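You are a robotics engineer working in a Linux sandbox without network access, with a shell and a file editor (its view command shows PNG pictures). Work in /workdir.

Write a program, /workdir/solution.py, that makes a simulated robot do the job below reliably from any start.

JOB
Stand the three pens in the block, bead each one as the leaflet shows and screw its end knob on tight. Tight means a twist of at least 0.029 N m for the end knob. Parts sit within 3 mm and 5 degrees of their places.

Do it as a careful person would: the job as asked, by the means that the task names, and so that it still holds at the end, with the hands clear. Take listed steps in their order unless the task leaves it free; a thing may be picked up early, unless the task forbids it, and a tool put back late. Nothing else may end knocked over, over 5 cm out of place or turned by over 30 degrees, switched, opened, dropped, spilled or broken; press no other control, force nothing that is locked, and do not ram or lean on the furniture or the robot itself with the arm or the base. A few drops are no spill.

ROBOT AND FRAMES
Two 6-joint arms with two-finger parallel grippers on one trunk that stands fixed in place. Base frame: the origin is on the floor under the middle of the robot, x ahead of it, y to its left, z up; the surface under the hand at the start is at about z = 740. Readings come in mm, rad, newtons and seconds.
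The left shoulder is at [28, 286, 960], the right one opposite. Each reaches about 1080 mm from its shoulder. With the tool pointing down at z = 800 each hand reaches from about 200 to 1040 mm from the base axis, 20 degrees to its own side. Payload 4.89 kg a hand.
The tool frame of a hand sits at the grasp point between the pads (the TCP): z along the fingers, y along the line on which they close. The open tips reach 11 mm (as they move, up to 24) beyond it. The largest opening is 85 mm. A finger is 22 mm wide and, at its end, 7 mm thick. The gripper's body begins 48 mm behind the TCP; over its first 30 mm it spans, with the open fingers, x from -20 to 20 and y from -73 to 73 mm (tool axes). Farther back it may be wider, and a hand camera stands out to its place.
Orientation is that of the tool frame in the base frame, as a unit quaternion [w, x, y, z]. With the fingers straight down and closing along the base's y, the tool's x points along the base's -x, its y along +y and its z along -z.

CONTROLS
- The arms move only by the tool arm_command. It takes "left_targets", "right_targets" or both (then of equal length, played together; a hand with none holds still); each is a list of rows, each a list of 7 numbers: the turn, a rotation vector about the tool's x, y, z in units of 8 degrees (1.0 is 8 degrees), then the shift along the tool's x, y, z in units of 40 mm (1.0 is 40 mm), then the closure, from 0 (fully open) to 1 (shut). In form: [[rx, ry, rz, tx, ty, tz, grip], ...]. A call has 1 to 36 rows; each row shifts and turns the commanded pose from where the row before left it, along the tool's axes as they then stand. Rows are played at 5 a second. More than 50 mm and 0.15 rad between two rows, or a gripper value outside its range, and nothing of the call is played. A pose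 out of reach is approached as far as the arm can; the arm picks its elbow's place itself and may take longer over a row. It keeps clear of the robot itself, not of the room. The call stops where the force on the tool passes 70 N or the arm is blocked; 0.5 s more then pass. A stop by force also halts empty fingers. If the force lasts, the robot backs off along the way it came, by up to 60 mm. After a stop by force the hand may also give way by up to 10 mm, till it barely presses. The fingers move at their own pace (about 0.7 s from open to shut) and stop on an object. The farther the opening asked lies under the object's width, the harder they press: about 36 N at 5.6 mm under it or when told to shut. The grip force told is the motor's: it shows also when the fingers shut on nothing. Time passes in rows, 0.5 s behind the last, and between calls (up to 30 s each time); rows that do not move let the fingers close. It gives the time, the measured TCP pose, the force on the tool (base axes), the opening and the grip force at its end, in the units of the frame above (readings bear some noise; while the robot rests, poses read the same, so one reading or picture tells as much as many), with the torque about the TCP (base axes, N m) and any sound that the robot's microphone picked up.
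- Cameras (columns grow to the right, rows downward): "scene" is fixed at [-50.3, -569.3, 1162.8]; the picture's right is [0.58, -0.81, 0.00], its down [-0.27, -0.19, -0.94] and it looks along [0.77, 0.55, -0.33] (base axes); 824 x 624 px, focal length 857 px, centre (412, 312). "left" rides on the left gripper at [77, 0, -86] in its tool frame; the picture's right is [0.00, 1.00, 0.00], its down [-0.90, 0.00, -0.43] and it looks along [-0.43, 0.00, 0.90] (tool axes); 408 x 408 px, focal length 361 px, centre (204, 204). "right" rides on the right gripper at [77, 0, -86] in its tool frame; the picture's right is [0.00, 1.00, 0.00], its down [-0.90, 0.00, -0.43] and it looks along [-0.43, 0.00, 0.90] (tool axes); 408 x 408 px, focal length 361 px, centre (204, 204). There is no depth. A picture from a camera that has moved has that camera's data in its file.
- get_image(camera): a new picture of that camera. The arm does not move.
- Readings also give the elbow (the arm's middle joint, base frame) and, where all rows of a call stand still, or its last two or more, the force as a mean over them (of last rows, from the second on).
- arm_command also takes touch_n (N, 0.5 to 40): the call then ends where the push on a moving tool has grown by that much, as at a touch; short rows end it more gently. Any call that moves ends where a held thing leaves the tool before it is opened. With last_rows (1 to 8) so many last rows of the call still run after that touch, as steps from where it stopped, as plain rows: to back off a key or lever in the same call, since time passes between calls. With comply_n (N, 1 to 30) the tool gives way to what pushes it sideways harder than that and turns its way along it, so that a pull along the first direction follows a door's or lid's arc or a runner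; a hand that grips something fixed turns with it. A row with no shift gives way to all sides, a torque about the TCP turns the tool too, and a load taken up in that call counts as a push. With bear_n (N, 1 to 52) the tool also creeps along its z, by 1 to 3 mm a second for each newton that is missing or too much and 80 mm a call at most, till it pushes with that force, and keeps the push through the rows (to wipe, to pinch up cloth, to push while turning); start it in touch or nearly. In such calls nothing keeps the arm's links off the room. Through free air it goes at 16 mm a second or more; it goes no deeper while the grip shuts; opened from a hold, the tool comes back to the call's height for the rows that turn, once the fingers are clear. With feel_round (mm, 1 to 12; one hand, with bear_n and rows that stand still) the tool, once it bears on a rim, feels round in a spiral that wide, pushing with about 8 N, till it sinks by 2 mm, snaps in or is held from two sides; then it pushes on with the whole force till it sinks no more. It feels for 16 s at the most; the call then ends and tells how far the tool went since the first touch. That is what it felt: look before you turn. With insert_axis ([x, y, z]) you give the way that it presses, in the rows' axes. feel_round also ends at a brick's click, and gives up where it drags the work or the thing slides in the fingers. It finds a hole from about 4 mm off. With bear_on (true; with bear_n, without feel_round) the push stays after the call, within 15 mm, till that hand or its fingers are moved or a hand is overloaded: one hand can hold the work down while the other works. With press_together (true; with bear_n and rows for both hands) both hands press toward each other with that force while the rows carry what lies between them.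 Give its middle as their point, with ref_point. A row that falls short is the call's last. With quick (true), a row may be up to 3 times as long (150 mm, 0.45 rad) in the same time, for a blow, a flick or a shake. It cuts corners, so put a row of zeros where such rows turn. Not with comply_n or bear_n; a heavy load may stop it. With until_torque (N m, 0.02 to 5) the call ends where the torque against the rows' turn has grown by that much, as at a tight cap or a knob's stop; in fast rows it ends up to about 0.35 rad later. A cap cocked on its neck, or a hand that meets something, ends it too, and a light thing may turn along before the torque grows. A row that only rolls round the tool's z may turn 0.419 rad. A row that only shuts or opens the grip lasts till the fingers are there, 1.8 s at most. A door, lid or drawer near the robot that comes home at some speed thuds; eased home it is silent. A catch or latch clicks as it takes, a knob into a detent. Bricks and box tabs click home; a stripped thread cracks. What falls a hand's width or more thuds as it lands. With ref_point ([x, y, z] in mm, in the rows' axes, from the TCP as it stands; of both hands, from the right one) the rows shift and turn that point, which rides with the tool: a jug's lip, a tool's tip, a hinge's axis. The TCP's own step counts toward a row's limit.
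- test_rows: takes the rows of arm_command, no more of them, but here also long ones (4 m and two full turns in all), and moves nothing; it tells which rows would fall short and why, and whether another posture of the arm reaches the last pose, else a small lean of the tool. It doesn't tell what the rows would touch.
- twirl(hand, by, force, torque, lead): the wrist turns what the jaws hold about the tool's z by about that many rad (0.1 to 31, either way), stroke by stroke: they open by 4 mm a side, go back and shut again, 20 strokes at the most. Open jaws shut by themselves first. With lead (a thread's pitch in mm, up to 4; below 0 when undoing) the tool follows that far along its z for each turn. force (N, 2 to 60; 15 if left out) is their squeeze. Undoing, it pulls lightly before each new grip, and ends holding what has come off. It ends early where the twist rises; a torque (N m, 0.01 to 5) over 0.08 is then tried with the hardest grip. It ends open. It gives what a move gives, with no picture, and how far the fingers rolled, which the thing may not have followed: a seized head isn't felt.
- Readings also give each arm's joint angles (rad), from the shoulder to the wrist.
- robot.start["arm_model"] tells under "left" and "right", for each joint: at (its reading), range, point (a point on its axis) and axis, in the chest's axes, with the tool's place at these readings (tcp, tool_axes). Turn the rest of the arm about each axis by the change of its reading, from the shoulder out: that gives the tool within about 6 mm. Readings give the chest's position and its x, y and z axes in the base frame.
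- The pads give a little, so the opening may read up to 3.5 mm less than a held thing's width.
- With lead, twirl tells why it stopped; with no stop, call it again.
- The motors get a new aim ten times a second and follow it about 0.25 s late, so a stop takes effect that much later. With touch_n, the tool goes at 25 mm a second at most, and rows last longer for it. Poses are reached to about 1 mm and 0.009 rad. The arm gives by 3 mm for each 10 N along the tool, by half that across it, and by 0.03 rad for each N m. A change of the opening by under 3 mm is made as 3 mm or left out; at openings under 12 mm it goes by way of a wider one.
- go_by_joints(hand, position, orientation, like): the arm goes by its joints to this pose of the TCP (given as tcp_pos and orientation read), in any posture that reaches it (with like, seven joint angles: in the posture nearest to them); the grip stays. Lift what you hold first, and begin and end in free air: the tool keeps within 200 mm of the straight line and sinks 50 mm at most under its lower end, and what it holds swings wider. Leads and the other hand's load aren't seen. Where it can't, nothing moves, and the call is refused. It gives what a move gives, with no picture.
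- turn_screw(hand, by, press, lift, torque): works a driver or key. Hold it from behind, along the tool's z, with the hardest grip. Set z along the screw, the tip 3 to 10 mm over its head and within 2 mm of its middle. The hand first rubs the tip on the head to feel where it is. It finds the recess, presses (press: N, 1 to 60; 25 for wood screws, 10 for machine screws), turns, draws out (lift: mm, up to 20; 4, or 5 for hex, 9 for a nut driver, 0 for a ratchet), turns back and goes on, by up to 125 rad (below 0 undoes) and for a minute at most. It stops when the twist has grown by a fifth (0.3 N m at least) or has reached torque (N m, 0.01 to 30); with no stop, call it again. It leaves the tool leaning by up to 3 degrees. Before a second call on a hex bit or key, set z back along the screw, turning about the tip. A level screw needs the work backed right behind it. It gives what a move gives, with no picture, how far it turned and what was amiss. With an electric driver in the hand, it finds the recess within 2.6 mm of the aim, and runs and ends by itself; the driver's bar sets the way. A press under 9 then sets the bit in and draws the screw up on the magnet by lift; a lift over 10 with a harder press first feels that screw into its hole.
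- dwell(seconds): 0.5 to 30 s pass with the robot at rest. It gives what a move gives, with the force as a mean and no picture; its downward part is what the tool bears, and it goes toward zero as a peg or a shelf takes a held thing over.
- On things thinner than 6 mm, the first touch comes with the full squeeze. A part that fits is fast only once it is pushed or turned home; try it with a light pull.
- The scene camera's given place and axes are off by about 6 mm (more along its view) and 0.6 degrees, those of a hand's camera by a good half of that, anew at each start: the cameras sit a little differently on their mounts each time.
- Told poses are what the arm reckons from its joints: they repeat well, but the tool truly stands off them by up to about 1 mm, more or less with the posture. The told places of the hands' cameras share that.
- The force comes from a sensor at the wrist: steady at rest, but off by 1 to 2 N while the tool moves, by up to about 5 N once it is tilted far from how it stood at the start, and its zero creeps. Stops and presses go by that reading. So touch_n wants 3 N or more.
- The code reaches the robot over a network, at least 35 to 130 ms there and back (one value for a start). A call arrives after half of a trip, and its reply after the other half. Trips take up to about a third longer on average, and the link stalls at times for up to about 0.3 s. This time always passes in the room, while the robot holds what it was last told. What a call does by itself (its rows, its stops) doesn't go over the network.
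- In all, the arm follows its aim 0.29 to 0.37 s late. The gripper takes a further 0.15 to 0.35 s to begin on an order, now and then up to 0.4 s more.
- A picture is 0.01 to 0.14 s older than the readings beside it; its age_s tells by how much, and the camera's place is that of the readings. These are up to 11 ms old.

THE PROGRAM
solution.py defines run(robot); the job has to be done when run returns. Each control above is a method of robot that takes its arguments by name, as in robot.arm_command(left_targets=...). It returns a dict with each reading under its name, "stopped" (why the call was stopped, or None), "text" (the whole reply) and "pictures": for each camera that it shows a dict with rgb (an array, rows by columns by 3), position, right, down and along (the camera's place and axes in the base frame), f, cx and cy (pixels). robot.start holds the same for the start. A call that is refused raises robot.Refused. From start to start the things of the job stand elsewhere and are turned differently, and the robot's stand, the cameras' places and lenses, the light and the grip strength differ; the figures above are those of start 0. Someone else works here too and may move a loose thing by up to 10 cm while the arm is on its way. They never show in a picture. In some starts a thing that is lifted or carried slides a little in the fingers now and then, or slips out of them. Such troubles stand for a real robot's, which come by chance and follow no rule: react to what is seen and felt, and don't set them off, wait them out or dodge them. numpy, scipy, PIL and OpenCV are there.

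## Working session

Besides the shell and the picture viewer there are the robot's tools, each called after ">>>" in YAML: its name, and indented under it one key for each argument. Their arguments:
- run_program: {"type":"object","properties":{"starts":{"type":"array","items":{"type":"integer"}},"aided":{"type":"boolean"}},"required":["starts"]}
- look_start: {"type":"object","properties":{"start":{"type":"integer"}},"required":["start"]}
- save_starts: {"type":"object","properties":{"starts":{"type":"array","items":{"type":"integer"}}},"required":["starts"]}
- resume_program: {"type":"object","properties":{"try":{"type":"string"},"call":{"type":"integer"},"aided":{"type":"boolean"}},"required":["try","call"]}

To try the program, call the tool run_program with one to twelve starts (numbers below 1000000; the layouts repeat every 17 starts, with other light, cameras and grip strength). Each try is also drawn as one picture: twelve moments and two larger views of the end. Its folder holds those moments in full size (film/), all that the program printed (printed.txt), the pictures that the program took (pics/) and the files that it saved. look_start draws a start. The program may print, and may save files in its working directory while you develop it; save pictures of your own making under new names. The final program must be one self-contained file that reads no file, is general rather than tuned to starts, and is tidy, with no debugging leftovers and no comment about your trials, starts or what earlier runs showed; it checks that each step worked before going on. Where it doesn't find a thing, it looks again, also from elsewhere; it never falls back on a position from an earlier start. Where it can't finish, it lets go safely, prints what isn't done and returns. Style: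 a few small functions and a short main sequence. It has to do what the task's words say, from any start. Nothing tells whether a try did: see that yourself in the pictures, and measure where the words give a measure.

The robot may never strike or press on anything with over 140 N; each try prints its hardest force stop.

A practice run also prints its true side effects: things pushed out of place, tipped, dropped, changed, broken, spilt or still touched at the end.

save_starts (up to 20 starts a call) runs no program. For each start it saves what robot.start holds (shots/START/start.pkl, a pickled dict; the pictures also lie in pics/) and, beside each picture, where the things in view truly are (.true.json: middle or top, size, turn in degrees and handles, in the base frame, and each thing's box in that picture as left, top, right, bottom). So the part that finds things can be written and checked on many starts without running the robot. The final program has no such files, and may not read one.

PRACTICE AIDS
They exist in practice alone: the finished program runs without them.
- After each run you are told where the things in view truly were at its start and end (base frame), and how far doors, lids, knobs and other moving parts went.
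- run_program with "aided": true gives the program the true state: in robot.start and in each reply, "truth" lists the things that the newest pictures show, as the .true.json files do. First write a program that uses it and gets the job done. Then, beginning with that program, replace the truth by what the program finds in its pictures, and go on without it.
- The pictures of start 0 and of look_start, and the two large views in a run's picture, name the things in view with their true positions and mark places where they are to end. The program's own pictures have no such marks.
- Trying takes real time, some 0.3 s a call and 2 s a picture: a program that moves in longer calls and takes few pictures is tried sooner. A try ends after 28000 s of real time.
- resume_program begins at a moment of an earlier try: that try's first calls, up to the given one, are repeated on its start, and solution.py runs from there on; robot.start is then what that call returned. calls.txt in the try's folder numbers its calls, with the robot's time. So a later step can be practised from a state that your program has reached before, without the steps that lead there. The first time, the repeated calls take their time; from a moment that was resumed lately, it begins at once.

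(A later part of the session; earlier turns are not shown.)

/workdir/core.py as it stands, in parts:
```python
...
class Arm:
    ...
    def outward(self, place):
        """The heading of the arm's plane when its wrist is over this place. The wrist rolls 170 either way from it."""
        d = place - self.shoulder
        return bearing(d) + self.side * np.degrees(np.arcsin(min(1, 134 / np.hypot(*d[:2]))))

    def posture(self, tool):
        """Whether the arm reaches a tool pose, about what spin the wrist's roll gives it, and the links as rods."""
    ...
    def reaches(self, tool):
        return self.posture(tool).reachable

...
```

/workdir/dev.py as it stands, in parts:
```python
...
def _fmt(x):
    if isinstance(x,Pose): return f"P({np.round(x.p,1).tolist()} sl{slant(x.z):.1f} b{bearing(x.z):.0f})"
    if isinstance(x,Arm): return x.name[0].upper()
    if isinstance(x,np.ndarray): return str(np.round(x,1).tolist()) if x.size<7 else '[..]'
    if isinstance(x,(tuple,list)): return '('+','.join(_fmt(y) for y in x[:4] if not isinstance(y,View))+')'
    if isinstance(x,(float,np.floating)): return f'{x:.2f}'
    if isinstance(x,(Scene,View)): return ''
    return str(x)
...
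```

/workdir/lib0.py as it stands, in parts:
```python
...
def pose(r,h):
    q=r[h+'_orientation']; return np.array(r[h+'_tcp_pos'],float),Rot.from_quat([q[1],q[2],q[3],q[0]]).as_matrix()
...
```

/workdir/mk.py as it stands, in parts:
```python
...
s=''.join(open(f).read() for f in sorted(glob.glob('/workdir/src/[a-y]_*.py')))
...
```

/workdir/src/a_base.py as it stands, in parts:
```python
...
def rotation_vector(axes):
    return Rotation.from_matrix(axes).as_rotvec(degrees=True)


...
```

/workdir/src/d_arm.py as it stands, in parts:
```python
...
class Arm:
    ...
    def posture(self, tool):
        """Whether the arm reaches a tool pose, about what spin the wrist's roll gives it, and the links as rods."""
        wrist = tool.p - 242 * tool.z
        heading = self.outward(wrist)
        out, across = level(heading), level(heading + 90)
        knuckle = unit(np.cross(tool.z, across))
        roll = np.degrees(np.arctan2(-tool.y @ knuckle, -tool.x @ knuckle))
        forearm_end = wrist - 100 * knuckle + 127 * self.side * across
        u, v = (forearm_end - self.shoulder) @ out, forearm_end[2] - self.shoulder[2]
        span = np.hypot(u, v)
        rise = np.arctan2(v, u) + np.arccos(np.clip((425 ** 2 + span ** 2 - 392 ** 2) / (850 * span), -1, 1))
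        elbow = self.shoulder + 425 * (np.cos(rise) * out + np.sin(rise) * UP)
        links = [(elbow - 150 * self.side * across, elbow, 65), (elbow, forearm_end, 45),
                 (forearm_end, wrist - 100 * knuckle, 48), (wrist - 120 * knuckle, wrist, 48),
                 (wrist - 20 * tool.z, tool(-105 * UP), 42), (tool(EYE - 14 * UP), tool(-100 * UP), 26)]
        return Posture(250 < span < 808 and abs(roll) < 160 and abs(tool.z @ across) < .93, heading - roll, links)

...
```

```bash
cd /workdir && cat src/e_job.py; cat dev.py mk.py
```

```text
# ---------------------------------------------------------------- getting one's bearings

def overview(scene, round_):
    """Pictures of the whole table from high up; each round takes them from other places."""
    views, swing = [], (0, 1, -1)[round_ % 3]
    for arm, columns in zip(scene.arms, ((290, 50), (-300, -90))):
        scene.call(arm).release(WIDE)
        for y, (x, tilt) in zip(np.repeat(columns, 2), ((520, -20), (750, -5), (750, -5), (520, -20))):
            axes = attitude(30 * swing, tilt)
            scene.travel(arm, Pose((x, y + 50 * swing, TABLE + 5) - axes @ (EYE + 400 * SIGHT), axes))
            views.append(arm.snap())
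    return views


def study_block(scene, arm, earlier):
    """Look at the block from all round, to learn the camera's mount and just where the holes are."""
    views = []
    scene.call(arm)
    outward = arm.outward(scene.block.p)
    first = outward - 150 + (bearing(scene.block.y) - outward + 150) % 45
    for k, spin in enumerate(np.arange(first, outward + 150, 45)):
        if found := scene.viewpoint(arm, scene.block.p, spin, 215, tilt=(12, -12)[k % 2]):
            scene.travel(arm, found[1])
            views.append(arm.snap())
    own = views + [view for view in earlier if view.arm is arm]
    arm.block = calibrate(arm, own, calibrate(arm, own, scene.block))
    return views


def get_bearings(scene, round_):
    """Find the block, the mat, the pens and the loose parts."""
    views = overview(scene, round_)
    scene.block, scene.mat = find_block(views), find_mat(views)
    corners = np.array(list(product((-.5, .5), repeat=3)))
    scene.back = max(scene.block(corners * BLOCK_SIZE)[:, 0].max(), scene.mat(corners * MAT_SIZE)[:, 0].max()) + 25
    close = [view for arm in scene.arms[::-1] for view in study_block(scene, arm, views)]
    for arm in scene.arms:
        scene.block = arm.block = heart_side(views + close, arm.block)
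    scene.mat = find_mat(views)
    for colour in LEAFLET:
        scene.lying[colour] = sight_pen(views, colour)
    scene.cradles = [pen.moved((TABLE + 21 - pen.p[2]) * UP) for pen in scene.lying.values()]
    scene.notice(views)


def look_again(scene, round_):
    """After a mishap: see anew where the loose things lie."""
    views = overview(scene, round_)
    for colour in LEAFLET.keys() - scene.standing.keys():
        scene.lying[colour] = sight_pen(views, colour)
    scene.notice(views)


# ---------------------------------------------------------------- pens

PEN_GRASP = 54.                                  # from the tip
PEN_OPENING = 28.


def pen_placement(scene, arm, colour, held):
    """The best tool pose in which a pen held like this stands in its hole, as (cost, pose), or None."""
    options = []
    for short, spin in product((4, 10, 16), range(0, 360, 15)):
        tool = Pose(scene.seat(colour, arm) + short * UP, turn(spin * UP)) @ held.inverse()
        if scene.can_visit(arm, tool):
            room, height = scene.clearance(tool, PEN_OPENING, but=scene.lying[colour].p)
            if room > 2 and height > 2:
                options.append((short + abs(arm.posture(tool).spin - arm.outward(tool.p)) / 20, tool))
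    return min(options, key=lambda option: option[0], default=None)


def pen_grasp(scene, arm, colour):
    """A grasp of the lying pen, slanted toward its tip, from which the hand can also stand it up."""
    pen = scene.lying[colour]
    for tilt, flip in product((30, 20, 40), (0, 180)):
        axes = turn((slant(pen.z) - 90) * pen.y) @ attitude(bearing(pen.z), -tilt) @ turn(flip * UP)
        tool = Pose(pen(PEN_GRASP * UP) - 17 * axes[:, 2], axes)
        shortfall = max(0, 1 - scene.clearance(tool, PEN_OPENING)[1])
        tool = tool.moved(shortfall * UP)
        if (shortfall < 8.5 and scene.can_visit(arm, tool) and scene.clearance(tool, PEN_OPENING, but=pen.p)[0] > 0
                and pen_placement(scene, arm, colour, tool.inverse() @ pen)):
            return tool


def take(scene, arm, kind, pose, tool, opening, width):
    """Take the thing that lies at this pose with the given grasp, and lift it."""
    scene.travel(arm, tool.moved(30 * UP))
    arm.grip(opening)
    if arm.feel(tool, 4) and arm.pose.p[2] > tool.p[2] + 2.5:
        raise Trouble(f"the fingers touched something on the way to the {kind}")
    arm.grip(0)
    held = arm.pose.inverse() @ pose
    arm.load = Load(kind, Pose(held.p * (1, 0, 1) if kind in SHAPES else held.p, held.axes))
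    if not width - 2.5 < arm.gap < width + 4:
        arm.release(opening)
        raise Trouble(f"the fingers did not close on the {kind}")
    arm.lift(30)


def stand_pen(scene, colour):
    for arm in sorted(scene.arms, key=lambda arm: np.linalg.norm(scene.lying[colour].p - arm.shoulder)):
        middle = scene.lying[colour](np.mean(BARREL) * UP)
        scene.call(arm).release(WIDE)
        pen = scene.lying[colour] = measure_pen(scene.look_around(arm, middle, 220), colour, middle[2])
        if tool := pen_grasp(scene, arm, colour):
            break
    else:
        raise Trouble(f"neither hand can take the {colour} pen")
    take(scene, arm, f"{colour} pen", pen, tool, PEN_OPENING, 10)
    _, tool = pen_placement(scene, arm, colour, arm.load.pose)
    del scene.lying[colour]
    above = tool.moved(DEPTH * UP + 8 * UP)
    scene.travel(arm, above)
    view = arm.snap()
    check_grip(arm, view)
    if (pixel := hole_pixel(view, scene.seat(colour, arm) + DEPTH * UP)) is None:
        raise Trouble(f"the hole for the {colour} pen is not where it was")
    if arm.feel(tool, 3) and (arm.pose @ arm.load.pose).p[2] > BLOCK_TOP - BARREL[0] - 8:
        raise Trouble(f"the {colour} pen does not go into its hole")
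    arm.release(18)
    arm.grip(PEN_OPENING)
    arm.go(scene.overhead(arm, arm.aim))
    scene.standing[colour] = []
    find_rod(scene, arm, colour)


def find_rod(scene, arm, colour):
    seat = scene.seat(colour, arm)
    views = scene.look_around(arm, seat + PEN_LENGTH * UP, 146)
    return measure_rod(views, seat, stack_height(scene.standing[colour])), views[-1]


def check_grip(arm, view):
    pass


# ---------------------------------------------------------------- beads and knobs

def open_width(kind):
    return SHAPES[kind].width + 12


def righting_tilt(kind, held):
    """The hand's tilt that brings a part held like this nearest to upright, and how far it then still leans."""
    tilts = np.arange(-58, 37, 2.)
    upward = -np.sin(np.radians(tilts)) * held.z[0] - np.cos(np.radians(tilts)) * held.z[2]
    upward = upward if kind == KNOB else abs(upward)
    return tilts[upward.argmax()], np.degrees(np.arccos(min(1, upward.max())))


def part_grasp(scene, arm, kind, part):
    """The best grasp of a loose part from straight above, or None."""
    shape, options = SHAPES[kind], []
    upright = slant(part.z) < 25
    bottom = part(shape.points)[:, 2].min()
    first = bearing(part.x) if upright else bearing(part.z)
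    for spin, offset in product(np.arange(0, 360, 15), (0, 3, -3, 6, -6)):
        axes = attitude(first + spin)
        tool = Pose(part.p + offset * axes[:, 0] + (bottom + TIP + 1.5 - part.p[2]) * UP, axes)
        if not scene.can_visit(arm, tool):
            continue
        room, height = scene.clearance(tool, open_width(kind), but=part.p)
        if room < 0 or height < -1.5:
            continue
        tool = tool.moved(max(0, 1.2 - height) * UP)
        cost = max(0, 8 - room) + max(0, 1.2 - height) + abs(arm.posture(tool).spin - arm.outward(tool.p) - 100) / 200
        if upright:
            cost += 3 * abs(offset) + 8 * (shape is HEXAGON and spin % 60 != 0)
        else:
            tilt, leaning_still = righting_tilt(kind, tool.inverse() @ part)
            cost += leaning_still + 2 * abs(offset + 6 * np.sign(tilt))
        options.append((cost, tool))
    return min(options, key=lambda option: option[0], default=(0, None))[1]


def set_down(scene, arm, taker):
    """Put the held part on a free spot of the mat within the taker's reach, as upright as the hand can turn it."""
    kind, held = arm.load
    spots = scene.mat(grid(*(np.linspace(-1, 1, 11) * (size / 2 - 28) for size in MAT_SIZE[:2]), 8).reshape(-1, 3))
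    spots = [spot for spot in spots[np.argsort(-scene.room(spots))]
             if scene.can_visit(taker, Pose(spot + 25 * unit(spot - taker.shoulder), attitude(0)))][:30]
    for share, spot, spin in product((1, .8, .5, 0), spots, (0, 45, -45, 90, -90, 135, -135)):
        axes = attitude(arm.outward(spot) + spin, share * righting_tilt(kind, held)[0])
        tool = Pose(spot - axes @ held.p, axes)
        if scene.can_visit(arm, tool) and scene.clearance(tool, open_width(kind))[0] > 2:
            break
    else:
        raise Trouble(f"there is no free spot for the {kind} part")
    lowest = min(spot[2] - MAT_TOP - 7, scene.clearance(tool, arm.gap)[1])
    scene.travel(arm, tool.moved((20 - lowest) * UP))
    arm.go(tool.moved((5 - lowest) * UP))
    arm.feel(tool.moved((-4 - lowest) * UP), 1)
    arm.lift(1)
    arm.release(open_width(kind))
    arm.lift(30)
    scene.remember(kind, spot)


def nearest_arm(scene, place, wanted):
    """The wanted arm if it can work at this place, else the other."""
    reach = Pose(place + 15 * unit(place - wanted.shoulder), attitude(wanted.outward(place)))
    return wanted if scene.can_visit(wanted, reach) else scene.other(wanted)


def locate(scene, kind, wanted):
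    """Find a loose part of this kind at close range; returns the arm that saw it and its pose."""
    for _ in range(4):
        if not scene.loose[kind]:
            break
        place = scene.loose[kind][0][1]
        arm = scene.call(nearest_arm(scene, place, wanted))
        arm.release(WIDE)
        views = scene.look_around(arm, place, 170)
        scene.notice(views)
        place = min([place + 50 * UP] + [p for _, p in scene.loose[kind]], key=lambda p: np.linalg.norm(p - place))
        try:
            part = measure_part(views, kind, place)
        except Trouble:
            scene.forget(kind, place)
        else:
            scene.remember(kind, part.p)
            return arm, part
    raise Trouble(f"no loose {kind} part is found")


def fetch(scene, worker, kind):
    """Get an upright part into the worker's hand, first standing it up or handing it over where that is needed."""
    for turn_ in range(7):
        arm, part = locate(scene, kind, worker)
        if not (tool := part_grasp(scene, arm, kind, part)):
            arm = scene.call(scene.other(arm))
            if not (tool := part_grasp(scene, arm, kind, part)):
                raise Trouble(f"there is no room to take the {kind} part")
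        take(scene, arm, kind, part, tool, open_width(kind), SHAPES[kind].width)
        scene.forget(kind, part.p)
        if arm is worker and slant(part.z) < 5 + turn_ and abs(arm.load.pose.p[0]) < 2:
            return
        set_down(scene, arm, worker)
    raise Trouble(f"the {kind} part will not stand upright")


def put_on_rod(scene, arm, colour, depth):
    """Lower the held part over the rod until that many mm of the rod are in it."""
    kind = arm.load.kind
    for nudge in ((0, 0, 0), (0, 0, 0), (1, 0, 0), (-1, 0, 0), (0, 1, 0), (0, -1, 0), (2, 0, 0), (-2, 0, 0)):
        pen, view = find_rod(scene, arm, colour)
        check_grip(arm, view)
        mouth = arm.load.pose.p + SHAPES[kind].height / 2 * UP + np.array(nudge) * (.7 if kind == KNOB else 1.4)
        axes = attitude(arm.outward(pen.p) + 140)
        start, end = (Pose(pen((PEN_LENGTH + d) * UP) - axes @ mouth, axes) for d in (4, -depth))
        arm.go(start.moved(6 * UP))
        arm.go(start)
        arm.feel(end, 1.5)
        if arm.pose.p[2] < end.p[2] + depth / 2:
            return
        arm.lift(12)
    raise Trouble(f"the {kind} part does not go onto the {colour} pen")


def worker_for(scene, colour):
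    right = scene.arms[1]
    return nearest_arm(scene, scene.seat(colour) + PEN_LENGTH * UP, right)


def thread_bead(scene, colour, kind):
    arm = worker_for(scene, colour)
    below = stack_height(scene.standing[colour])
    fetch(scene, arm, kind)
    put_on_rod(scene, arm, colour, 16)
    arm.release(open_width(kind))
    arm.go(scene.overhead(arm, arm.aim))
    scene.standing[colour].append(kind)


def barrel_holds(scene, worker, colour):
    """Poses in which the other hand can hold the pen by its barrel, the roomiest first."""
    helper, options = scene.other(worker), []
    seat = scene.seat(colour, helper)
    turning = [worker.posture(Pose(seat + 155 * UP, attitude(spin))) for spin in range(0, 360, 45)]
    for side, skew in product((90, -90), (0, 8, -8, 16, -16)):
        axes = attitude(bearing(scene.block.x) + side + skew, 56)
        tool = Pose(seat + 59 * UP - 17 * axes[:, 2], axes)
        if scene.can_visit(helper, tool) and helper.reaches(tool.moved(-70 * tool.z)):
            apart = min(arms_apart(helper.posture(tool), posture) for posture in turning)
            if apart > 5:
                options.append((min(apart, 25) - abs(skew) / 3, tool))
    return [tool for _, tool in sorted(options, key=lambda option: -option[0])]


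def tighten(arm):
    """Turn the held knob stroke by stroke until it is tight."""
    for _ in range(16):
        start = arm.aim
        stroke = [start.moved(0, -angle * UP) for angle in np.arange(20, 281, 20)]
        stopped = arm.play(stroke, until_torque=.06)
        turned = arm.aim
        held = arm.twist
        arm.grip(22)
        if stopped and abs(held - arm.twist) > 1.6 * TIGHT:
            return
        back = start.p + 0 * UP
        spin = arm.posture(start).spin - arm.posture(turned).spin
        arm.play([Pose(back, turned.moved(0, angle * UP).axes) for angle in np.linspace(0, spin, int(spin / 20) + 2)[1:]])
        arm.grip(0)
    raise Trouble("the knob does not come tight")


def screw_knob(scene, colour):
    worker = worker_for(scene, colour)
    if not barrel_holds(scene, worker, colour):
        worker = scene.other(worker)
    helper, hold = scene.other(worker), barrel_holds(scene, worker, colour)[0]
    fetch(scene, worker, KNOB)
    put_on_rod(scene, worker, colour, 5)
    knob = (worker.pose @ worker.load.pose).p
    worker.go(worker.aim.moved((scene.seat(colour, worker) - knob) * (1, 1, 0)))
    helper.grip(30)
    scene.travel(helper, hold.moved(-70 * hold.z))
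    helper.go(hold)
    helper.grip(0)
    tighten(worker)
    worker.load = None
    scene.standing[colour].append(KNOB)
    helper.grip(30)
    helper.go(hold.moved(-70 * hold.z))
    scene.park(helper)
    worker.go(scene.overhead(worker, worker.aim))


def run(robot):
    scene = Scene(robot)
    get_bearings(scene, 0)
    for colour in LEAFLET:
        stand_pen(scene, colour)
    for layer, colour in product(range(3), LEAFLET):
        thread_bead(scene, colour, LEAFLET[colour][layer])
    for colour in LEAFLET:
        screw_knob(scene, colour)
    for arm in scene.arms:
        scene.park(arm)
# ---- development hooks
import pickle, functools, traceback, time
_S=dict(n=0,truth={},log=[],clock=0,scene=None,calls=0)
def _fmt(x):
    if isinstance(x,Pose): return f"P({np.round(x.p,1).tolist()} sl{slant(x.z):.1f} b{bearing(x.z):.0f})"
    if isinstance(x,Arm): return x.name[0].upper()
    if isinstance(x,np.ndarray): return str(np.round(x,1).tolist()) if x.size<7 else '[..]'
    if isinstance(x,(tuple,list)): return '('+','.join(_fmt(y) for y in x[:4] if not isinstance(y,View))+')'
    if isinstance(x,(float,np.floating)): return f'{x:.2f}'
    if isinstance(x,(Scene,View)): return ''
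    return str(x)
def _truth(p):
    T=_S['truth'].get('last')
    if not T: return ''
    t=min(T,key=lambda t:np.linalg.norm(np.array(t['centre'])-p))
    return f" true {t['name']} d{np.round(p-t['centre'],1).tolist()} T{t['tilt']}"
def _wrap(name,before=False):
    f=globals()[name]
    @functools.wraps(f)
    def g(*a,**k):
        if before: print(f"[{_S['calls']} t{_S['clock']:.0f} pic{_S['n']}] {name}",' '.join(map(_fmt,a)))
        try: r=f(*a,**k)
        except Trouble as e:
            print(f"  [{_S['calls']} pic{_S['n']}] !{name}: {e}"); raise
        if not before:
            x=_truth(r.p) if name=='measure_part' else _truth(r(67.5*UP)) if name in('measure_pen','measure_rod') else ''
            if name=='measure_rod': x=' top '+_fmt(r(135*UP))+x
            print(f"  [pic{_S['n']}] {name} {_fmt(r)} q{_S.get('q',0):.2f}{x}")
        return r
    globals()[name]=g
_fo=fit_outline
def fit_outline(*a,**k):
    r=_fo(*a,**k); _S['q']=r[1]; return r
for _n in('stand_pen','thread_bead','screw_knob','set_down','look_again','take','tighten','put_on_rod','recover'):
    if _n in globals(): _wrap(_n,True)
for _n in('measure_part','measure_pen','measure_rod','find_block','find_mat','calibrate','heart_side','sight_pen','check_grip'): _wrap(_n)
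class _Robot:
    def __init__(s,r): s.r=r; s.start=r.start; s.Refused=r.Refused; s.last=r.start
    def get_image(s,camera):
        r=s.r.get_image(camera=camera); _S['calls']+=1; _S['n']+=1
        if 'truth' in r: _S['truth']['last']=r['truth']
        c=dict(r['pictures'][camera]); c['png']=cv2.imencode('.png',c.pop('rgb'))[1].tobytes()
        arm=[a for a in _S['scene'].arms if a.name==camera][0]
        _S['log'].append(dict(cam=c,hand=camera,tag=_S['n'],truth=r.get('truth'),mount=(arm.mount.p,arm.mount.axes),load=arm.load and (arm.load.kind,arm.load.pose.p,arm.load.pose.axes),
            read={k:v for k,v in s.last.items() if k not in('pictures','truth','text')}))
        return r
    def _call(s,name,**k):
        r=getattr(s.r,name)(**k); _S['calls']+=1; _S['clock']=r['clock']; s.last=r
        h='left' if 'left_targets' in k else 'right'
        extra=[l[:150] for l in r['text'].split('\n') if l and not l.startswith(('left','right','clock','chest'))]
        if extra or set(k)-{'left_targets','right_targets'} or _S.get('loud'):
            print(f"    <{_S['calls']}> {h[0]} {r[h+'_tcp_pos']} F{r[h+'_ft_force']} Tz{r[h+'_ft_torque'][2]} g{r[h+'_finger_gap']}",*extra)
        return r
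    def arm_command(s,**k): return s._call('arm_command',**k)
    def dwell(s,**k): return s._call('dwell',**k)
_init=Scene.__init__
def _si(s,robot): _init(s,robot); _S['scene']=s
Scene.__init__=_si
_tg=tighten
def tighten(*a,**k):
    _S['loud']=1
    try: return _tg(*a,**k)
    finally: _S['loud']=0
_run=run
def run(robot):
    t=time.process_time()
    try: _run(_Robot(robot))
    except Exception: traceback.print_exc(limit=-4,file=__import__('sys').stdout)
    pickle.dump(_S['log'],open('data.pkl','wb'))
    print('end: clock',_S['clock'],'calls',_S['calls'],'pics',_S['n'],'cpu %.0f'%(time.process_time()-t))
import glob,sys
s=''.join(open(f).read() for f in sorted(glob.glob('/workdir/src/[a-y]_*.py')))
open('/workdir/core.py','w').write(s)
if len(sys.argv)>1:
    open('/workdir/solution.py','w').write(s+''.join('\n\n'+open(f).read() for f in sys.argv[1:] if f!='final'))
```

```bash
cd /workdir && ls runs/014_start0; cat runs/014_start0/calls.txt | cut -c1-400; cat runs/014_start0/printed.txt | cut -c1-300 | tail -40
```

```text
calls.txt
data.pkl
film
film.png
pics
printed.txt
solution.py
1 1.6 s arm_command
2 3.8 s arm_command
3 4.8 s arm_command
4 6.2 s arm_command
5 6.3 s get_image
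6 7.9 s arm_command
7 8.1 s get_image
8 11.0 s arm_command
9 11.1 s get_image
10 12.7 s arm_command
11 12.8 s get_image
12 14.7 s arm_command
13 18.0 s arm_command
14 19.0 s arm_command
15 21.3 s arm_command
16 21.5 s get_image
17 23.1 s arm_command
18 23.2 s get_image
19 25.9 s arm_command
20 26.1 s get_image
21 28.7 s arm_command
22 28.8 s get_image
23 36.0 s arm_command
  [pic8] find_block P([652.0, -20.0, 787.0] sl0.0 b0) q0.00
  [pic8] find_mat P([554.0, -224.0, 748.0] sl0.0 b0) q0.00
Traceback (most recent call last):
  File "solution.py", line 797, in study_block
    scene.travel(arm, found[1])
    ~~~~~~~~~~~~^^^^^^^^^^^^^^^
  File "solution.py", line 718, in travel
    return arm.go(tool)
           ~~~~~~^^^^^^
  File "solution.py", line 607, in go
    self.play(self.line(self.aim, tool))
    ~~~~~~~~~^^^^^^^^^^^^^^^^^^^^^^^^^^^
  File "solution.py", line 601, in play
    raise Trouble(f"the {self.name} arm did not get there: {reply['stopped'] or 'it fell short'}")
<run_path>.Trouble: the right arm did not get there: it fell short
end: clock 36.0 calls 23 pics 8 cpu 1
```

```bash
cd /workdir && cat >> dev.py <<'EOF'
_play=Arm.play
def _pl(s,path,**k):
    a0=s.aim
    try: return _play(s,path,**k)
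    except Trouble as e:
        print('   PLAY',s.name,len(path),'from',_fmt(a0),'to',_fmt(path[-1]),'at',_fmt(s.pose),'rot',np.round(rotation_vector(s.pose.axes@path[-1].axes.T),1),'J',s.robot.last[s.name+'_joint angles'],'reach',[int(s.reaches(q)) for q in path],'spin',s.posture(path[-1]).spin,s.outward(path[-1].p))
        print('   ',s.robot.last['text'][:0]); raise
Arm.play=_pl
EOF
python mk.py dev.py
```

```text
(no output)
```

>>> run_program:
  starts: [0]
  aided: true

```text
start 0: the program ran to its end; ended at 35 s after 23 calls; force stops 0; side effects: none; picture: runs/015_start0/film.png
truly, at the start (base frame, mm): pen block middle [653.0, -18.0, 763.0], turned 166.0 degrees; beadable pen middle [674.0, 267.0, 761.0], turned -95.0 degrees; small bead middle [631.0, -261.0, 755.0], turned -70.0 degrees; large bead middle [495.0, -174.0, 757.0], turned 115.0 degrees; hexagon bead middle [581.0, -282.0, 755.0], turned 91.0 degrees; beadable pen middle [669.0, 214.0, 761.0], turned -95.0 degrees; hexagon bead middle [651.0, -120.0, 755.0], turned -128.0 degrees; large bead middle [581.0, -222.0, 757.0], turned 91.0 degrees; small bead middle [495.0, -213.0, 755.0], turned -108.0 degrees; beadable pen middle [679.0, 319.0, 761.0], turned -95.0 degrees; large bead middle [516.0, -273.0, 757.0], turned 33.0 degrees; small bead middle [567.0, -90.0, 748.0], turned 106.0 degrees; hexagon bead middle [494.0, -128.0, 755.0], turned -160.0 degrees; end knob middle [460.0, -163.0, 755.0], turned 91.0 degrees; end knob middle [461.0, -223.0, 755.0], turned 91.0 degrees; end knob middle [461.0, -283.0, 755.0], turned 91.0 degrees
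truly, at the end (base frame, mm): pen block middle [653.0, -18.0, 763.0], turned 166.0 degrees; beadable pen middle [674.0, 267.0, 761.0], turned -95.0 degrees; small bead middle [631.0, -261.0, 755.0], turned -70.0 degrees; large bead middle [495.0, -174.0, 757.0], turned 115.0 degrees; hexagon bead middle [581.0, -282.0, 755.0], turned 91.0 degrees; beadable pen middle [669.0, 214.0, 761.0], turned -95.0 degrees; hexagon bead middle [651.0, -120.0, 755.0], turned -128.0 degrees; large bead middle [581.0, -222.0, 757.0], turned 91.0 degrees; small bead middle [495.0, -213.0, 755.0], turned -108.0 degrees; beadable pen middle [679.0, 319.0, 761.0], turned -95.0 degrees; large bead middle [516.0, -273.0, 757.0], turned 33.0 degrees; small bead middle [567.0, -90.0, 748.0], turned 106.0 degrees; hexagon bead middle [494.0, -128.0, 755.0], turned -160.0 degrees; end knob middle [460.0, -163.0, 755.0], turned 91.0 degrees; end knob middle [461.0, -223.0, 755.0], turned 91.0 degrees; end knob middle [461.0, -283.0, 755.0], turned 91.0 degrees
  [pic8] find_block P([652.0, -20.0, 787.0] sl0.0 b0) q0.00
  [pic8] find_mat P([554.0, -224.0, 748.0] sl0.0 b0) q0.00
   PLAY right 35 from P([525.0, -89.8, 1036.0] sl160.0 b180) to P([662.4, 16.1, 889.6] sl168.0 b-106) at P([634.4, -3.6, 918.5] sl168.1 b-124) rot [ -2.8  -6.3 -50.6] J [0.471, 0.691, 0.0, 1.175, 1.684, 1.669, -3.058] reach [1, 1, 1, 1, 1, 1, 1, 1, 1, 1, 1, 1, 1, 1, 1, 1, 1, 1, 1, 1, 1, 1, 1, 1, 1, 0, 0, 0, 0, 0, 0, 1, 1, 1, 1] spin 163.29944150167353 25.525850492853117
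    
Traceback (most recent call last):
  File "solution.py", line 718, in travel
    return arm.go(tool)
           ~~~~~~^^^^^^
  File "solution.py", line 607, in go
    self.play(self.line(self.aim, tool))
    ~~~~~~~~~^^^^^^^^^^^^^^^^^^^^^^^^^^^
  File "solution.py", line 1190, in _pl
    try: return _play(s,path,**k)
                ~~~~~^^^^^^^^^^^^
  File "solution.py", line 601, in play
    raise Trouble(f"the {self.name} arm did not get there: {reply['stopped'] or 'it fell short'}")
<run_path>.Trouble: the right arm did not get there: it fell short
end: clock 34.5 calls 23 pics 8 cpu 1
```

```bash
cd /workdir && sed -i 's/< .93, heading - roll, links)/< .93, heading + roll, links)/' src/d_arm.py && python mk.py dev.py
```

```text
(no output)
```

>>> run_program:
  starts: [0]
  aided: true

```text
start 0: the program ran to its end; ended at 893 s after 419 calls; force stops 0; side effects: none; picture: runs/016_start0/film.png
truly, at the start (base frame, mm): pen block middle [653.0, -18.0, 763.0], turned 166.0 degrees; beadable pen middle [674.0, 267.0, 761.0], turned -95.0 degrees; small bead middle [631.0, -261.0, 755.0], turned -70.0 degrees; large bead middle [495.0, -174.0, 757.0], turned 115.0 degrees; hexagon bead middle [581.0, -282.0, 755.0], turned 91.0 degrees; beadable pen middle [669.0, 214.0, 761.0], turned -95.0 degrees; hexagon bead middle [651.0, -120.0, 755.0], turned -128.0 degrees; large bead middle [581.0, -222.0, 757.0], turned 91.0 degrees; small bead middle [495.0, -213.0, 755.0], turned -108.0 degrees; beadable pen middle [679.0, 319.0, 761.0], turned -95.0 degrees; large bead middle [516.0, -273.0, 757.0], turned 33.0 degrees; small bead middle [567.0, -90.0, 748.0], turned 106.0 degrees; hexagon bead middle [494.0, -128.0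, 755.0], turned -160.0 degrees; end knob middle [460.0, -163.0, 755.0], turned 91.0 degrees; end knob middle [461.0, -223.0, 755.0], turned 91.0 degrees; end knob middle [461.0, -283.0, 755.0], turned 91.0 degrees
truly, at the end (base frame, mm): pen block middle [653.0, -18.0, 763.0], turned 166.0 degrees; beadable pen middle [713.0, -33.0, 814.0], turned -145.0 degrees; beadable pen middle [653.0, -19.0, 814.0], turned -111.0 degrees; small bead middle [653.0, -19.0, 868.0], turned -111.0 degrees; beadable pen middle [592.0, -2.0, 814.0], turned -129.0 degrees; large bead middle [592.0, 0.0, 838.0], turned 84.0 degrees; small bead middle [591.0, 0.0, 854.0], turned 145.0 degrees; hexagon bead middle [591.0, 0.0, 868.0], turned -103.0 degrees; end knob middle [461.0, -223.0, 755.0], turned 91.0 degrees; end knob middle [461.0, -283.0, 755.0], turned 91.0 degrees; bead board middle [556.0, -222.0, 744.0], turned -89.0 degrees; heart block middle [710.0, -435.0, 756.0], turned -82.0 degrees; letter h block middle [710.0, -490.0, 756.0], turned -82.0 degrees; letter v block middle [775.0, -435.0, 756.0], turned -89.0 degrees
, 0.1, -1.6] Tz0.04 g22.4
    <394> r [712.9, -33.2, 902.4] F[0.0, 0.0, -1.4] Tz0.04 g12.5
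    <395> r [712.6, -33.6, 902.1] F[0.4, -2.7, -0.9] Tz0.04 g12.5
    <396> r [712.5, -33.6, 902.1] F[-0.2, 0.0, -1.3] Tz0.04 g22.1
    <397> r [713.1, -32.2, 901.9] F[0.2, 0.2, -0.9] Tz0.03 g22.1
    <398> r [713.1, -32.3, 901.9] F[0.2, -0.7, -0.3] Tz0.04 g12.0
    <399> r [712.8, -33.0, 902.0] F[-0.2, -1.5, -0.9] Tz0.02 g12.0
    <400> r [712.2, -32.4, 901.8] F[-0.2, -0.6, -1.1] Tz0.04 g22.1
    <401> r [713.0, -32.4, 902.2] F[0.2, -0.6, -0.9] Tz0.03 g22.1
    <402> r [713.0, -32.4, 902.2] F[-0.2, -0.4, -1.1] Tz0.03 g12.0
    <403> r [713.2, -32.5, 902.0] F[-0.3, -1.2, -0.6] Tz0.03 g12.0
    <404> r [713.2, -32.5, 901.9] F[-0.4, 0.2, -0.8] Tz0.02 g22.1
    <405> r [712.5, -32.6, 902.0] F[0.4, -0.5, -0.2] Tz0.05 g22.1
    <406> r [712.6, -32.7, 902.0] F[0.7, -0.5, -0.4] Tz0.05 g12.5
    <407> r [712.7, -32.8, 901.9] F[0.4, -1.8, -0.9] Tz0.04 g12.5
    <408> r [712.6, -33.2, 901.9] F[0.1, -0.2, -1.0] Tz0.03 g22.4
    <409> r [712.8, -32.0, 902.6] F[-0.1, -0.4, -0.5] Tz0.05 g22.4
    <410> r [712.8, -32.1, 902.7] F[-0.3, -0.4, -0.4] Tz0.06 g12.5
    <411> r [712.6, -32.4, 902.6] F[-0.1, -0.1, -1.2] Tz-0.08 g12.0 stopped in row 13 (right hand): the torque grew by the amount asked; the commanded pose is now the measured one
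    <412> r [712.7, -32.5, 902.6] F[-0.1, -0.1, -1.2] Tz0.03 g22.1
[417 t888 pic106] screw_knob  teal
   PLAY right 12 from P([712.6, -32.6, 924.1] sl179.4 b-4) to P([458.6, -227.6, 822.5] sl180.0 b0) at P([462.4, -233.2, 822.0] sl179.8 b-145) rot [-0.1  0.2  1. ] J [0.129, 0.204, 0.0, 2.286, 2.487, 1.574, 2.054] reach [1, 1, 1, 1, 1, 1, 1, 1, 1, 1, 1, 1] spin -111.40241245547855 8.139375028265047
    
  [419 pic106] !screw_knob: the right arm did not get there: it fell short
Traceback (most recent call last):
  File "solution.py", line 753, in look_around
    self.travel(arm, tool)
    ~~~~~~~~~~~^^^^^^^^^^^
  File "solution.py", line 720, in travel
    arm.play([q for a, b in zip(stops, stops[1:]) for q in arm.line(a, b)])
    ~~~~~~~~^^^^^^^^^^^^^^^^^^^^^^^^^^^^^^^^^^^^^^^^^^^^^^^^^^^^^^^^^^^^^^^
  File "solution.py", line 1190, in _pl
    try: return _play(s,path,**k)
                ~~~~~^^^^^^^^^^^^
  File "solution.py", line 601, in play
    raise Trouble(f"the {self.name} arm did not get there: {reply['stopped'] or 'it fell short'}")
<run_path>.Trouble: the right arm did not get there: it fell short
end: clock 892.9 calls 419 pics 106 cpu 18
```

```bash
cd /workdir && cut -c1-200 runs/016_start0/printed.txt | head -150
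```

```text
  [pic8] find_block P([652.0, -20.0, 787.0] sl0.0 b0) q0.00
  [pic8] find_mat P([554.0, -224.0, 748.0] sl0.0 b0) q0.00
  [pic15] calibrate P([652.4, -17.8, 788.2] sl0.0 b0) q0.00
  [pic15] calibrate P([652.4, -17.8, 788.2] sl0.0 b0) q0.00
  [pic22] calibrate P([653.3, -18.2, 786.9] sl0.0 b0) q0.00
  [pic22] calibrate P([653.3, -18.2, 786.9] sl0.0 b0) q0.00
  [pic22] heart_side P([653.3, -18.2, 786.9] sl0.0 b0) q0.00
  [pic22] heart_side P([652.4, -17.8, 788.2] sl0.0 b0) q0.00
  [pic22] find_mat P([554.0, -222.0, 748.0] sl0.0 b0) q0.00
  [pic22] sight_pen P([605.3, 272.9, 758.0] sl90.0 b-6) q0.00
  [pic22] sight_pen P([603.3, 218.9, 758.0] sl90.0 b-6) q0.00
  [pic22] sight_pen P([611.3, 326.9, 758.0] sl90.0 b-6) q0.00
[52 t79 pic22] stand_pen  pink
  [pic25] measure_pen P([606.4, 273.2, 761.9] sl90.1 b-5) q0.69 true beadable pen d[-0.4, 0.1, 0.8] T90
[59 t98 pic25] take  L pink pen P([606.4, 273.2, 761.9] sl90.1 b-5) P([668.6, 267.6, 776.5] sl149.9 b175) 28.00 10
    <62> l [668.8, 267.4, 775.5] F[-0.1, -0.2, 1.6] Tz0.01 g28.5
  [pic26] check_grip None q0.69
    <67> l [703.6, -23.6, 813.4] F[-5.2, 2.0, 0.1] Tz0.31 g10.4
  [pic29] measure_rod P([713.3, -33.6, 745.7] sl0.2 b2) q0.79 top [713.8, -33.5, 880.7] true beadable pen d[-0.4, 0.4, -0.8] T0
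[76 t138 pic29] stand_pen  teal
  [pic32] measure_pen P([601.7, 220.7, 761.6] sl90.1 b-5) q0.68 true beadable pen d[-0.1, 0.5, 0.5] T90
[83 t154 pic32] take  L teal pen P([601.7, 220.7, 761.6] sl90.1 b-5) P([664.0, 214.9, 776.2] sl149.9 b175) 28.00 10
    <86> l [663.9, 214.9, 776.1] F[0.3, 0.2, 1.7] Tz0.04 g28.5
  [pic33] check_grip None q0.68
    <91> l [640.8, -11.2, 812.5] F[-4.5, 3.4, 1.0] Tz-0.07 g10.4
  [pic36] measure_rod P([653.0, -18.4, 746.0] sl0.4 b35) q0.76 top [653.7, -17.9, 881.0] true beadable pen d[-0.6, -0.1, -0.5] T0
[100 t195 pic36] stand_pen  black
  [pic39] measure_pen P([611.3, 325.0, 761.6] sl90.1 b-5) q0.67 true beadable pen d[-0.5, -0.1, 0.5] T90
[107 t211 pic39] take  L black pen P([611.3, 325.0, 761.6] sl90.1 b-5) P([673.6, 319.3, 776.2] sl149.9 b175) 28.00 10
    <110> l [673.8, 318.8, 776.4] F[0.4, 0.5, 2.4] Tz0.06 g28.0
  [pic40] check_grip None q0.67
    <115> l [579.8, 4.2, 813.0] F[-4.0, 2.9, 0.4] Tz-0.02 g10.4
  [pic43] measure_rod P([592.8, -3.3, 745.7] sl0.1 b1) q0.79 top [593.0, -3.3, 880.7] true beadable pen d[-0.1, -0.3, -0.8] T0
[124 t250 pic43] thread_bead  pink white
  [pic46] measure_part P([630.3, -260.5, 756.3] sl2.1 b-167) q0.89 true small bead d[-0.7, 0.5, 1.3] T0
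[133 t268 pic46] take  R white P([630.3, -260.5, 756.3] sl2.1 b-167) P([630.3, -260.5, 774.7] sl180.0 b0) 27.80 15.80
    <136> r [630.5, -260.7, 774.5] F[-0.9, 0.2, -0.5] Tz0.03 g28.0
[138 t277 pic46] put_on_rod  R pink 16
  [pic49] measure_rod P([712.6, -33.3, 746.4] sl0.3 b3) q0.74 top [713.3, -33.2, 881.4] true beadable pen d[-1.1, 0.8, -0.1] T0
  [pic49] check_grip None q0.74
    <147> r [713.8, -34.0, 891.3] F[0.2, 0.6, -0.2] Tz0.03 g15.7
[149 t300 pic49] thread_bead  teal yellow
  [pic52] measure_part P([650.3, -119.2, 756.1] sl1.0 b168) q0.54 true hexagon bead d[-0.7, 0.8, 1.1] T0
[157 t319 pic52] take  R yellow P([650.3, -119.2, 756.1] sl1.0 b168) P([650.3, -119.2, 774.4] sl180.0 b0) 29.32 17.32
    <160> r [650.0, -118.8, 774.1] F[0.0, 0.8, -0.8] Tz0.03 g29.6
[162 t328 pic52] put_on_rod  R teal 16
  [pic55] measure_rod P([652.5, -18.1, 746.4] sl0.3 b14) q0.72 top [653.2, -17.9, 881.4] true beadable pen d[-1.2, -0.0, -0.1] T0
  [pic55] check_grip None q0.72
    <171> r [652.8, -18.2, 891.2] F[-0.8, 0.1, -0.9] Tz0.04 g20.0
[173 t352 pic55] thread_bead  black orange
  [pic58] measure_part P([515.4, -273.3, 757.9] sl2.1 b-167) q0.91 true large bead d[-0.6, -0.3, 0.9] T0
[180 t371 pic58] take  R orange P([515.4, -273.3, 757.9] sl2.1 b-167) P([515.4, -273.3, 774.2] sl180.0 b0) 31.80 19.80
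    <183> r [515.6, -272.8, 774.0] F[-0.8, 0.1, -1.2] Tz0.03 g31.7
[185 t380 pic58] put_on_rod  R black 16
  [pic61] measure_rod P([592.2, -2.9, 746.5] sl0.1 b46) q0.74 top [592.4, -2.6, 881.5] true beadable pen d[-0.7, 0.3, 0.0] T0
  [pic61] check_grip None q0.74
    <194> r [591.3, -2.5, 890.9] F[-1.0, -0.5, -0.4] Tz0.0 g19.5
[196 t402 pic61] thread_bead  pink pink
  [pic64] measure_part P([494.3, -173.4, 758.0] sl3.0 b-170) q0.92 true large bead d[-0.7, 0.6, 1.0] T0
[203 t420 pic64] take  R pink P([494.3, -173.4, 758.0] sl3.0 b-170) P([494.3, -173.4, 774.3] sl180.0 b0) 31.80 19.80
    <206> r [494.1, -173.9, 774.5] F[-0.2, 0.0, -0.4] Tz0.03 g31.7
[208 t428 pic64] put_on_rod  R pink 16
  [pic67] measure_rod P([712.6, -33.1, 745.9] sl0.3 b-17) q0.79 top [713.2, -33.3, 880.9] true beadable pen d[-1.1, 0.8, -0.6] T0
  [pic67] check_grip None q0.79
    <217> r [713.4, -33.3, 891.0] F[-0.5, 0.3, -1.0] Tz0.04 g19.2
[219 t452 pic67] thread_bead  teal teal
  [pic70] measure_part P([579.6, -221.1, 758.3] sl2.1 b-167) q0.89 true large bead d[-1.4, 0.9, 1.3] T0
[226 t470 pic70] take  R teal P([579.6, -221.1, 758.3] sl2.1 b-167) P([579.6, -221.1, 774.7] sl180.0 b0) 31.80 19.80
    <229> r [579.5, -220.9, 774.5] F[-1.3, -0.3, -1.4] Tz0.05 g31.7
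[231 t479 pic70] put_on_rod  R teal 16
  [pic73] measure_rod P([652.4, -18.0, 746.4] sl0.3 b11) q0.62 top [653.1, -17.8, 881.4] true beadable pen d[-1.2, 0.1, -0.1] T0
  [pic73] check_grip None q0.62
    <240> r [652.6, -17.4, 891.0] F[0.0, -0.9, -1.3] Tz0.04 g19.2
[242 t501 pic73] thread_bead  black blue
  [pic76] measure_part P([566.0, -89.9, 748.7] sl41.1 b-128) q0.86 true small bead d[-1.0, 0.1, 0.7] T138
[250 t523 pic76] take  R blue P([566.0, -89.9, 748.7] sl41.1 b-128) P([566.0, -89.9, 767.0] sl180.0 b0) 27.80 15.80
    <253> r [566.4, -89.8, 766.9] F[-0.4, 0.7, -1.1] Tz0.02 g28.0
[255 t532 pic76] set_down  R R
    <258> r [667.1, -175.3, 773.9] F[1.0, 3.5, 0.6] Tz0.15 g15.7 stopped in row 8 (right hand): the force on the tool changed by as much as was asked; the commanded pose now lies on the row's line, as
  [pic79] measure_part P([660.9, -187.0, 756.1] sl2.1 b-167) q0.91 true small bead d[-1.1, 0.0, 1.1] T180
[268 t557 pic79] take  R blue P([660.9, -187.0, 756.1] sl2.1 b-167) P([660.9, -187.0, 774.5] sl180.0 b0) 27.80 15.80
    <271> r [660.9, -187.3, 773.9] F[-0.8, 0.0, -1.5] Tz0.03 g27.2
[273 t566 pic79] put_on_rod  R black 16
  [pic82] measure_rod P([592.3, -2.7, 746.1] sl1.2 b109) q0.65 top [591.3, 0.0, 881.0] true beadable pen d[-1.2, 0.7, -0.4] T1
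  [pic82] check_grip None q0.65
    <282> r [591.4, 0.2, 890.8] F[-0.2, 0.0, -1.0] Tz0.02 g16.0
[284 t589 pic82] thread_bead  pink purple
  [pic85] measure_part P([580.6, -281.2, 755.8] sl1.6 b83) q0.46 true hexagon bead d[-0.4, 0.8, 0.8] T0
[291 t607 pic85] take  R purple P([580.6, -281.2, 755.8] sl1.6 b83) P([580.6, -281.2, 774.1] sl180.0 b0) 29.32 17.32
    <294> r [580.9, -280.5, 774.6] F[-0.5, -0.2, -0.6] Tz0.02 g28.8
[296 t615 pic85] put_on_rod  R pink 16
  [pic88] measure_rod P([712.6, -33.2, 746.1] sl0.1 b-51) q0.78 top [712.8, -33.5, 881.1] true beadable pen d[-1.3, 0.7, -0.4] T0
  [pic88] check_grip None q0.78
    <305> r [712.0, -33.8, 891.4] F[-0.7, -0.7, -0.6] Tz0.03 g20.0
[307 t638 pic88] thread_bead  teal black
  [pic91] measure_part P([494.4, -212.3, 755.9] sl0.0 b0) q0.90 true small bead d[-0.6, 0.7, 0.9] T0
[315 t658 pic91] take  R black P([494.4, -212.3, 755.9] sl0.0 b0) P([494.4, -212.3, 774.4] sl180.0 b0) 27.80 15.80
    <318> r [494.5, -212.4, 773.9] F[-0.3, 0.1, -0.2] Tz0.02 g27.2
[320 t667 pic91] put_on_rod  R teal 16
  [pic94] measure_rod P([652.4, -17.9, 746.0] sl0.2 b45) q0.67 top [652.7, -17.6, 881.0] true beadable pen d[-0.4, 0.3, -0.5] T0
  [pic94] check_grip None q0.67
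    <329> r [653.3, -17.4, 890.4] F[-0.7, 0.3, -1.4] Tz0.04 g16.0
[331 t691 pic94] thread_bead  black green
  [pic97] measure_part P([493.4, -127.4, 756.2] sl0.8 b16) q0.49 true hexagon bead d[-0.6, 0.6, 1.2] T0
[339 t710 pic97] take  R green P([493.4, -127.4, 756.2] sl0.8 b16) P([493.4, -127.4, 774.6] sl180.0 b0) 29.32 17.32
    <342> r [493.8, -127.7, 774.8] F[-0.6, 0.3, -0.7] Tz0.03 g29.1
[344 t719 pic97] put_on_rod  R black 16
  [pic100] measure_rod P([592.4, -2.7, 746.3] sl1.5 b114) q0.73 top [590.9, 0.6, 881.2] true beadable pen d[-1.4, 1.0, -0.2] T2
  [pic100] check_grip None q0.73
    <353> r [591.0, 0.3, 891.5] F[-0.3, -0.2, -1.2] Tz0.04 g20.0
[355 t742 pic100] screw_knob  pink
  [pic103] measure_part P([459.0, -162.9, 755.1] sl0.3 b-83) q0.35 true end knob d[-1.0, 0.1, 0.1] T0
[363 t761 pic103] take  R brass P([459.0, -162.9, 755.1] sl0.3 b-83) P([459.0, -162.9, 773.5] sl180.0 b0) 23.80 11.80
    <366> r [459.0, -162.5, 772.7] F[-0.3, 0.0, -1.2] Tz0.04 g23.7
[368 t770 pic103] put_on_rod  R pink 5
  [pic106] measure_rod P([712.5, -33.1, 745.7] sl0.2 b-56) q0.64 top [712.8, -33.5, 880.7] true beadable pen d[-1.4, 0.7, -0.8] T0
  [pic106] check_grip None q0.64
    <377> r [712.1, -33.4, 902.1] F[-0.5, 0.3, 0.0] Tz0.05 g12.5 stopped in row 6 (right hand): the force on the tool changed by as much as was asked; the commanded pose now lies on the row's line, as
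[382 t800 pic106] tighten R
    <383> r [712.4, -33.4, 901.8] F[1.4, -2.3, -0.7] Tz0.03 g12.5
    <384> r [712.4, -33.3, 901.7] F[0.1, -0.2, -1.2] Tz0.02 g22.1
    <385> r [712.5, -33.1, 901.9] F[-0.4, -0.6, -0.4] Tz0.02 g22.1
    <386> r [712.6, -33.0, 901.9] F[-0.6, -0.4, -0.3] Tz0.02 g12.5
    <387> r [712.2, -33.5, 901.7] F[0.9, -1.9, -0.9] Tz0.03 g12.5
    <388> r [712.3, -33.6, 901.6] F[0.1, -0.2, -0.7] Tz0.03 g22.4
    <389> r [713.2, -32.8, 902.5] F[0.0, 0.2, -0.9] Tz0.05 g22.4
    <390> r [713.3, -32.8, 902.6] F[-0.1, -0.1, -0.5] Tz0.05 g12.5
    <391> r [712.5, -33.7, 902.3] F[1.7, -2.2, -1.0] Tz0.03 g12.5
    <392> r [712.5, -33.6, 902.3] F[0.0, 0.0, -0.5] Tz0.02 g22.4
    <393> r [712.9, -33.2, 902.3] F[-0.5, 0.1, -1.6] Tz0.04 g22.4
    <394> r [712.9, -33.2, 902.4] F[0.0, 0.0, -1.4] Tz0.04 g12.5
    <395> r [712.6, -33.6, 902.1] F[0.4, -2.7, -0.9] Tz0.04 g12.5
    <396> r [712.5, -33.6, 902.1] F[-0.2, 0.0, -1.3] Tz0.04 g22.1
    <397> r [713.1, -32.2, 901.9] F[0.2, 0.2, -0.9] Tz0.03 g22.1
    <398> r [713.1, -32.3, 901.9] F[0.2, -0.7, -0.3] Tz0.04 g12.0
    <399> r [712.8, -33.0, 902.0] F[-0.2, -1.5, -0.9] Tz0.02 g12.0
    <400> r [712.2, -32.4, 901.8] F[-0.2, -0.6, -1.1] Tz0.04 g22.1
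    <401> r [713.0, -32.4, 902.2] F[0.2, -0.6, -0.9] Tz0.03 g22.1
    <402> r [713.0, -32.4, 902.2] F[-0.2, -0.4, -1.1] Tz0.03 g12.0
    <403> r [713.2, -32.5, 902.0] F[-0.3, -1.2, -0.6] Tz0.03 g12.0
    <404> r [713.2, -32.5, 901.9] F[-0.4, 0.2, -0.8] Tz0.02 g22.1
    <405> r [712.5, -32.6, 902.0] F[0.4, -0.5, -0.2] Tz0.05 g22.1
    <406> r [712.6, -32.7, 902.0] F[0.7, -0.5, -0.4] Tz0.05 g12.5
    <407> r [712.7, -32.8, 901.9] F[0.4, -1.8, -0.9] Tz0.04 g12.5
    <408> r [712.6, -33.2, 901.9] F[0.1, -0.2, -1.0] Tz0.03 g22.4
    <409> r [712.8, -32.0, 902.6] F[-0.1, -0.4, -0.5] Tz0.05 g22.4
    <410> r [712.8, -32.1, 902.7] F[-0.3, -0.4, -0.4] Tz0.06 g12.5
    <411> r [712.6, -32.4, 902.6] F[-0.1, -0.1, -1.2] Tz-0.08 g12.0 stopped in row 13 (right hand): the torque grew by the amount asked; the commanded pose is now the measured one
    <412> r [712.7, -32.5, 902.6] F[-0.1, -0.1, -1.2] Tz0.03 g22.1
[417 t888 pic106] screw_knob  teal
```

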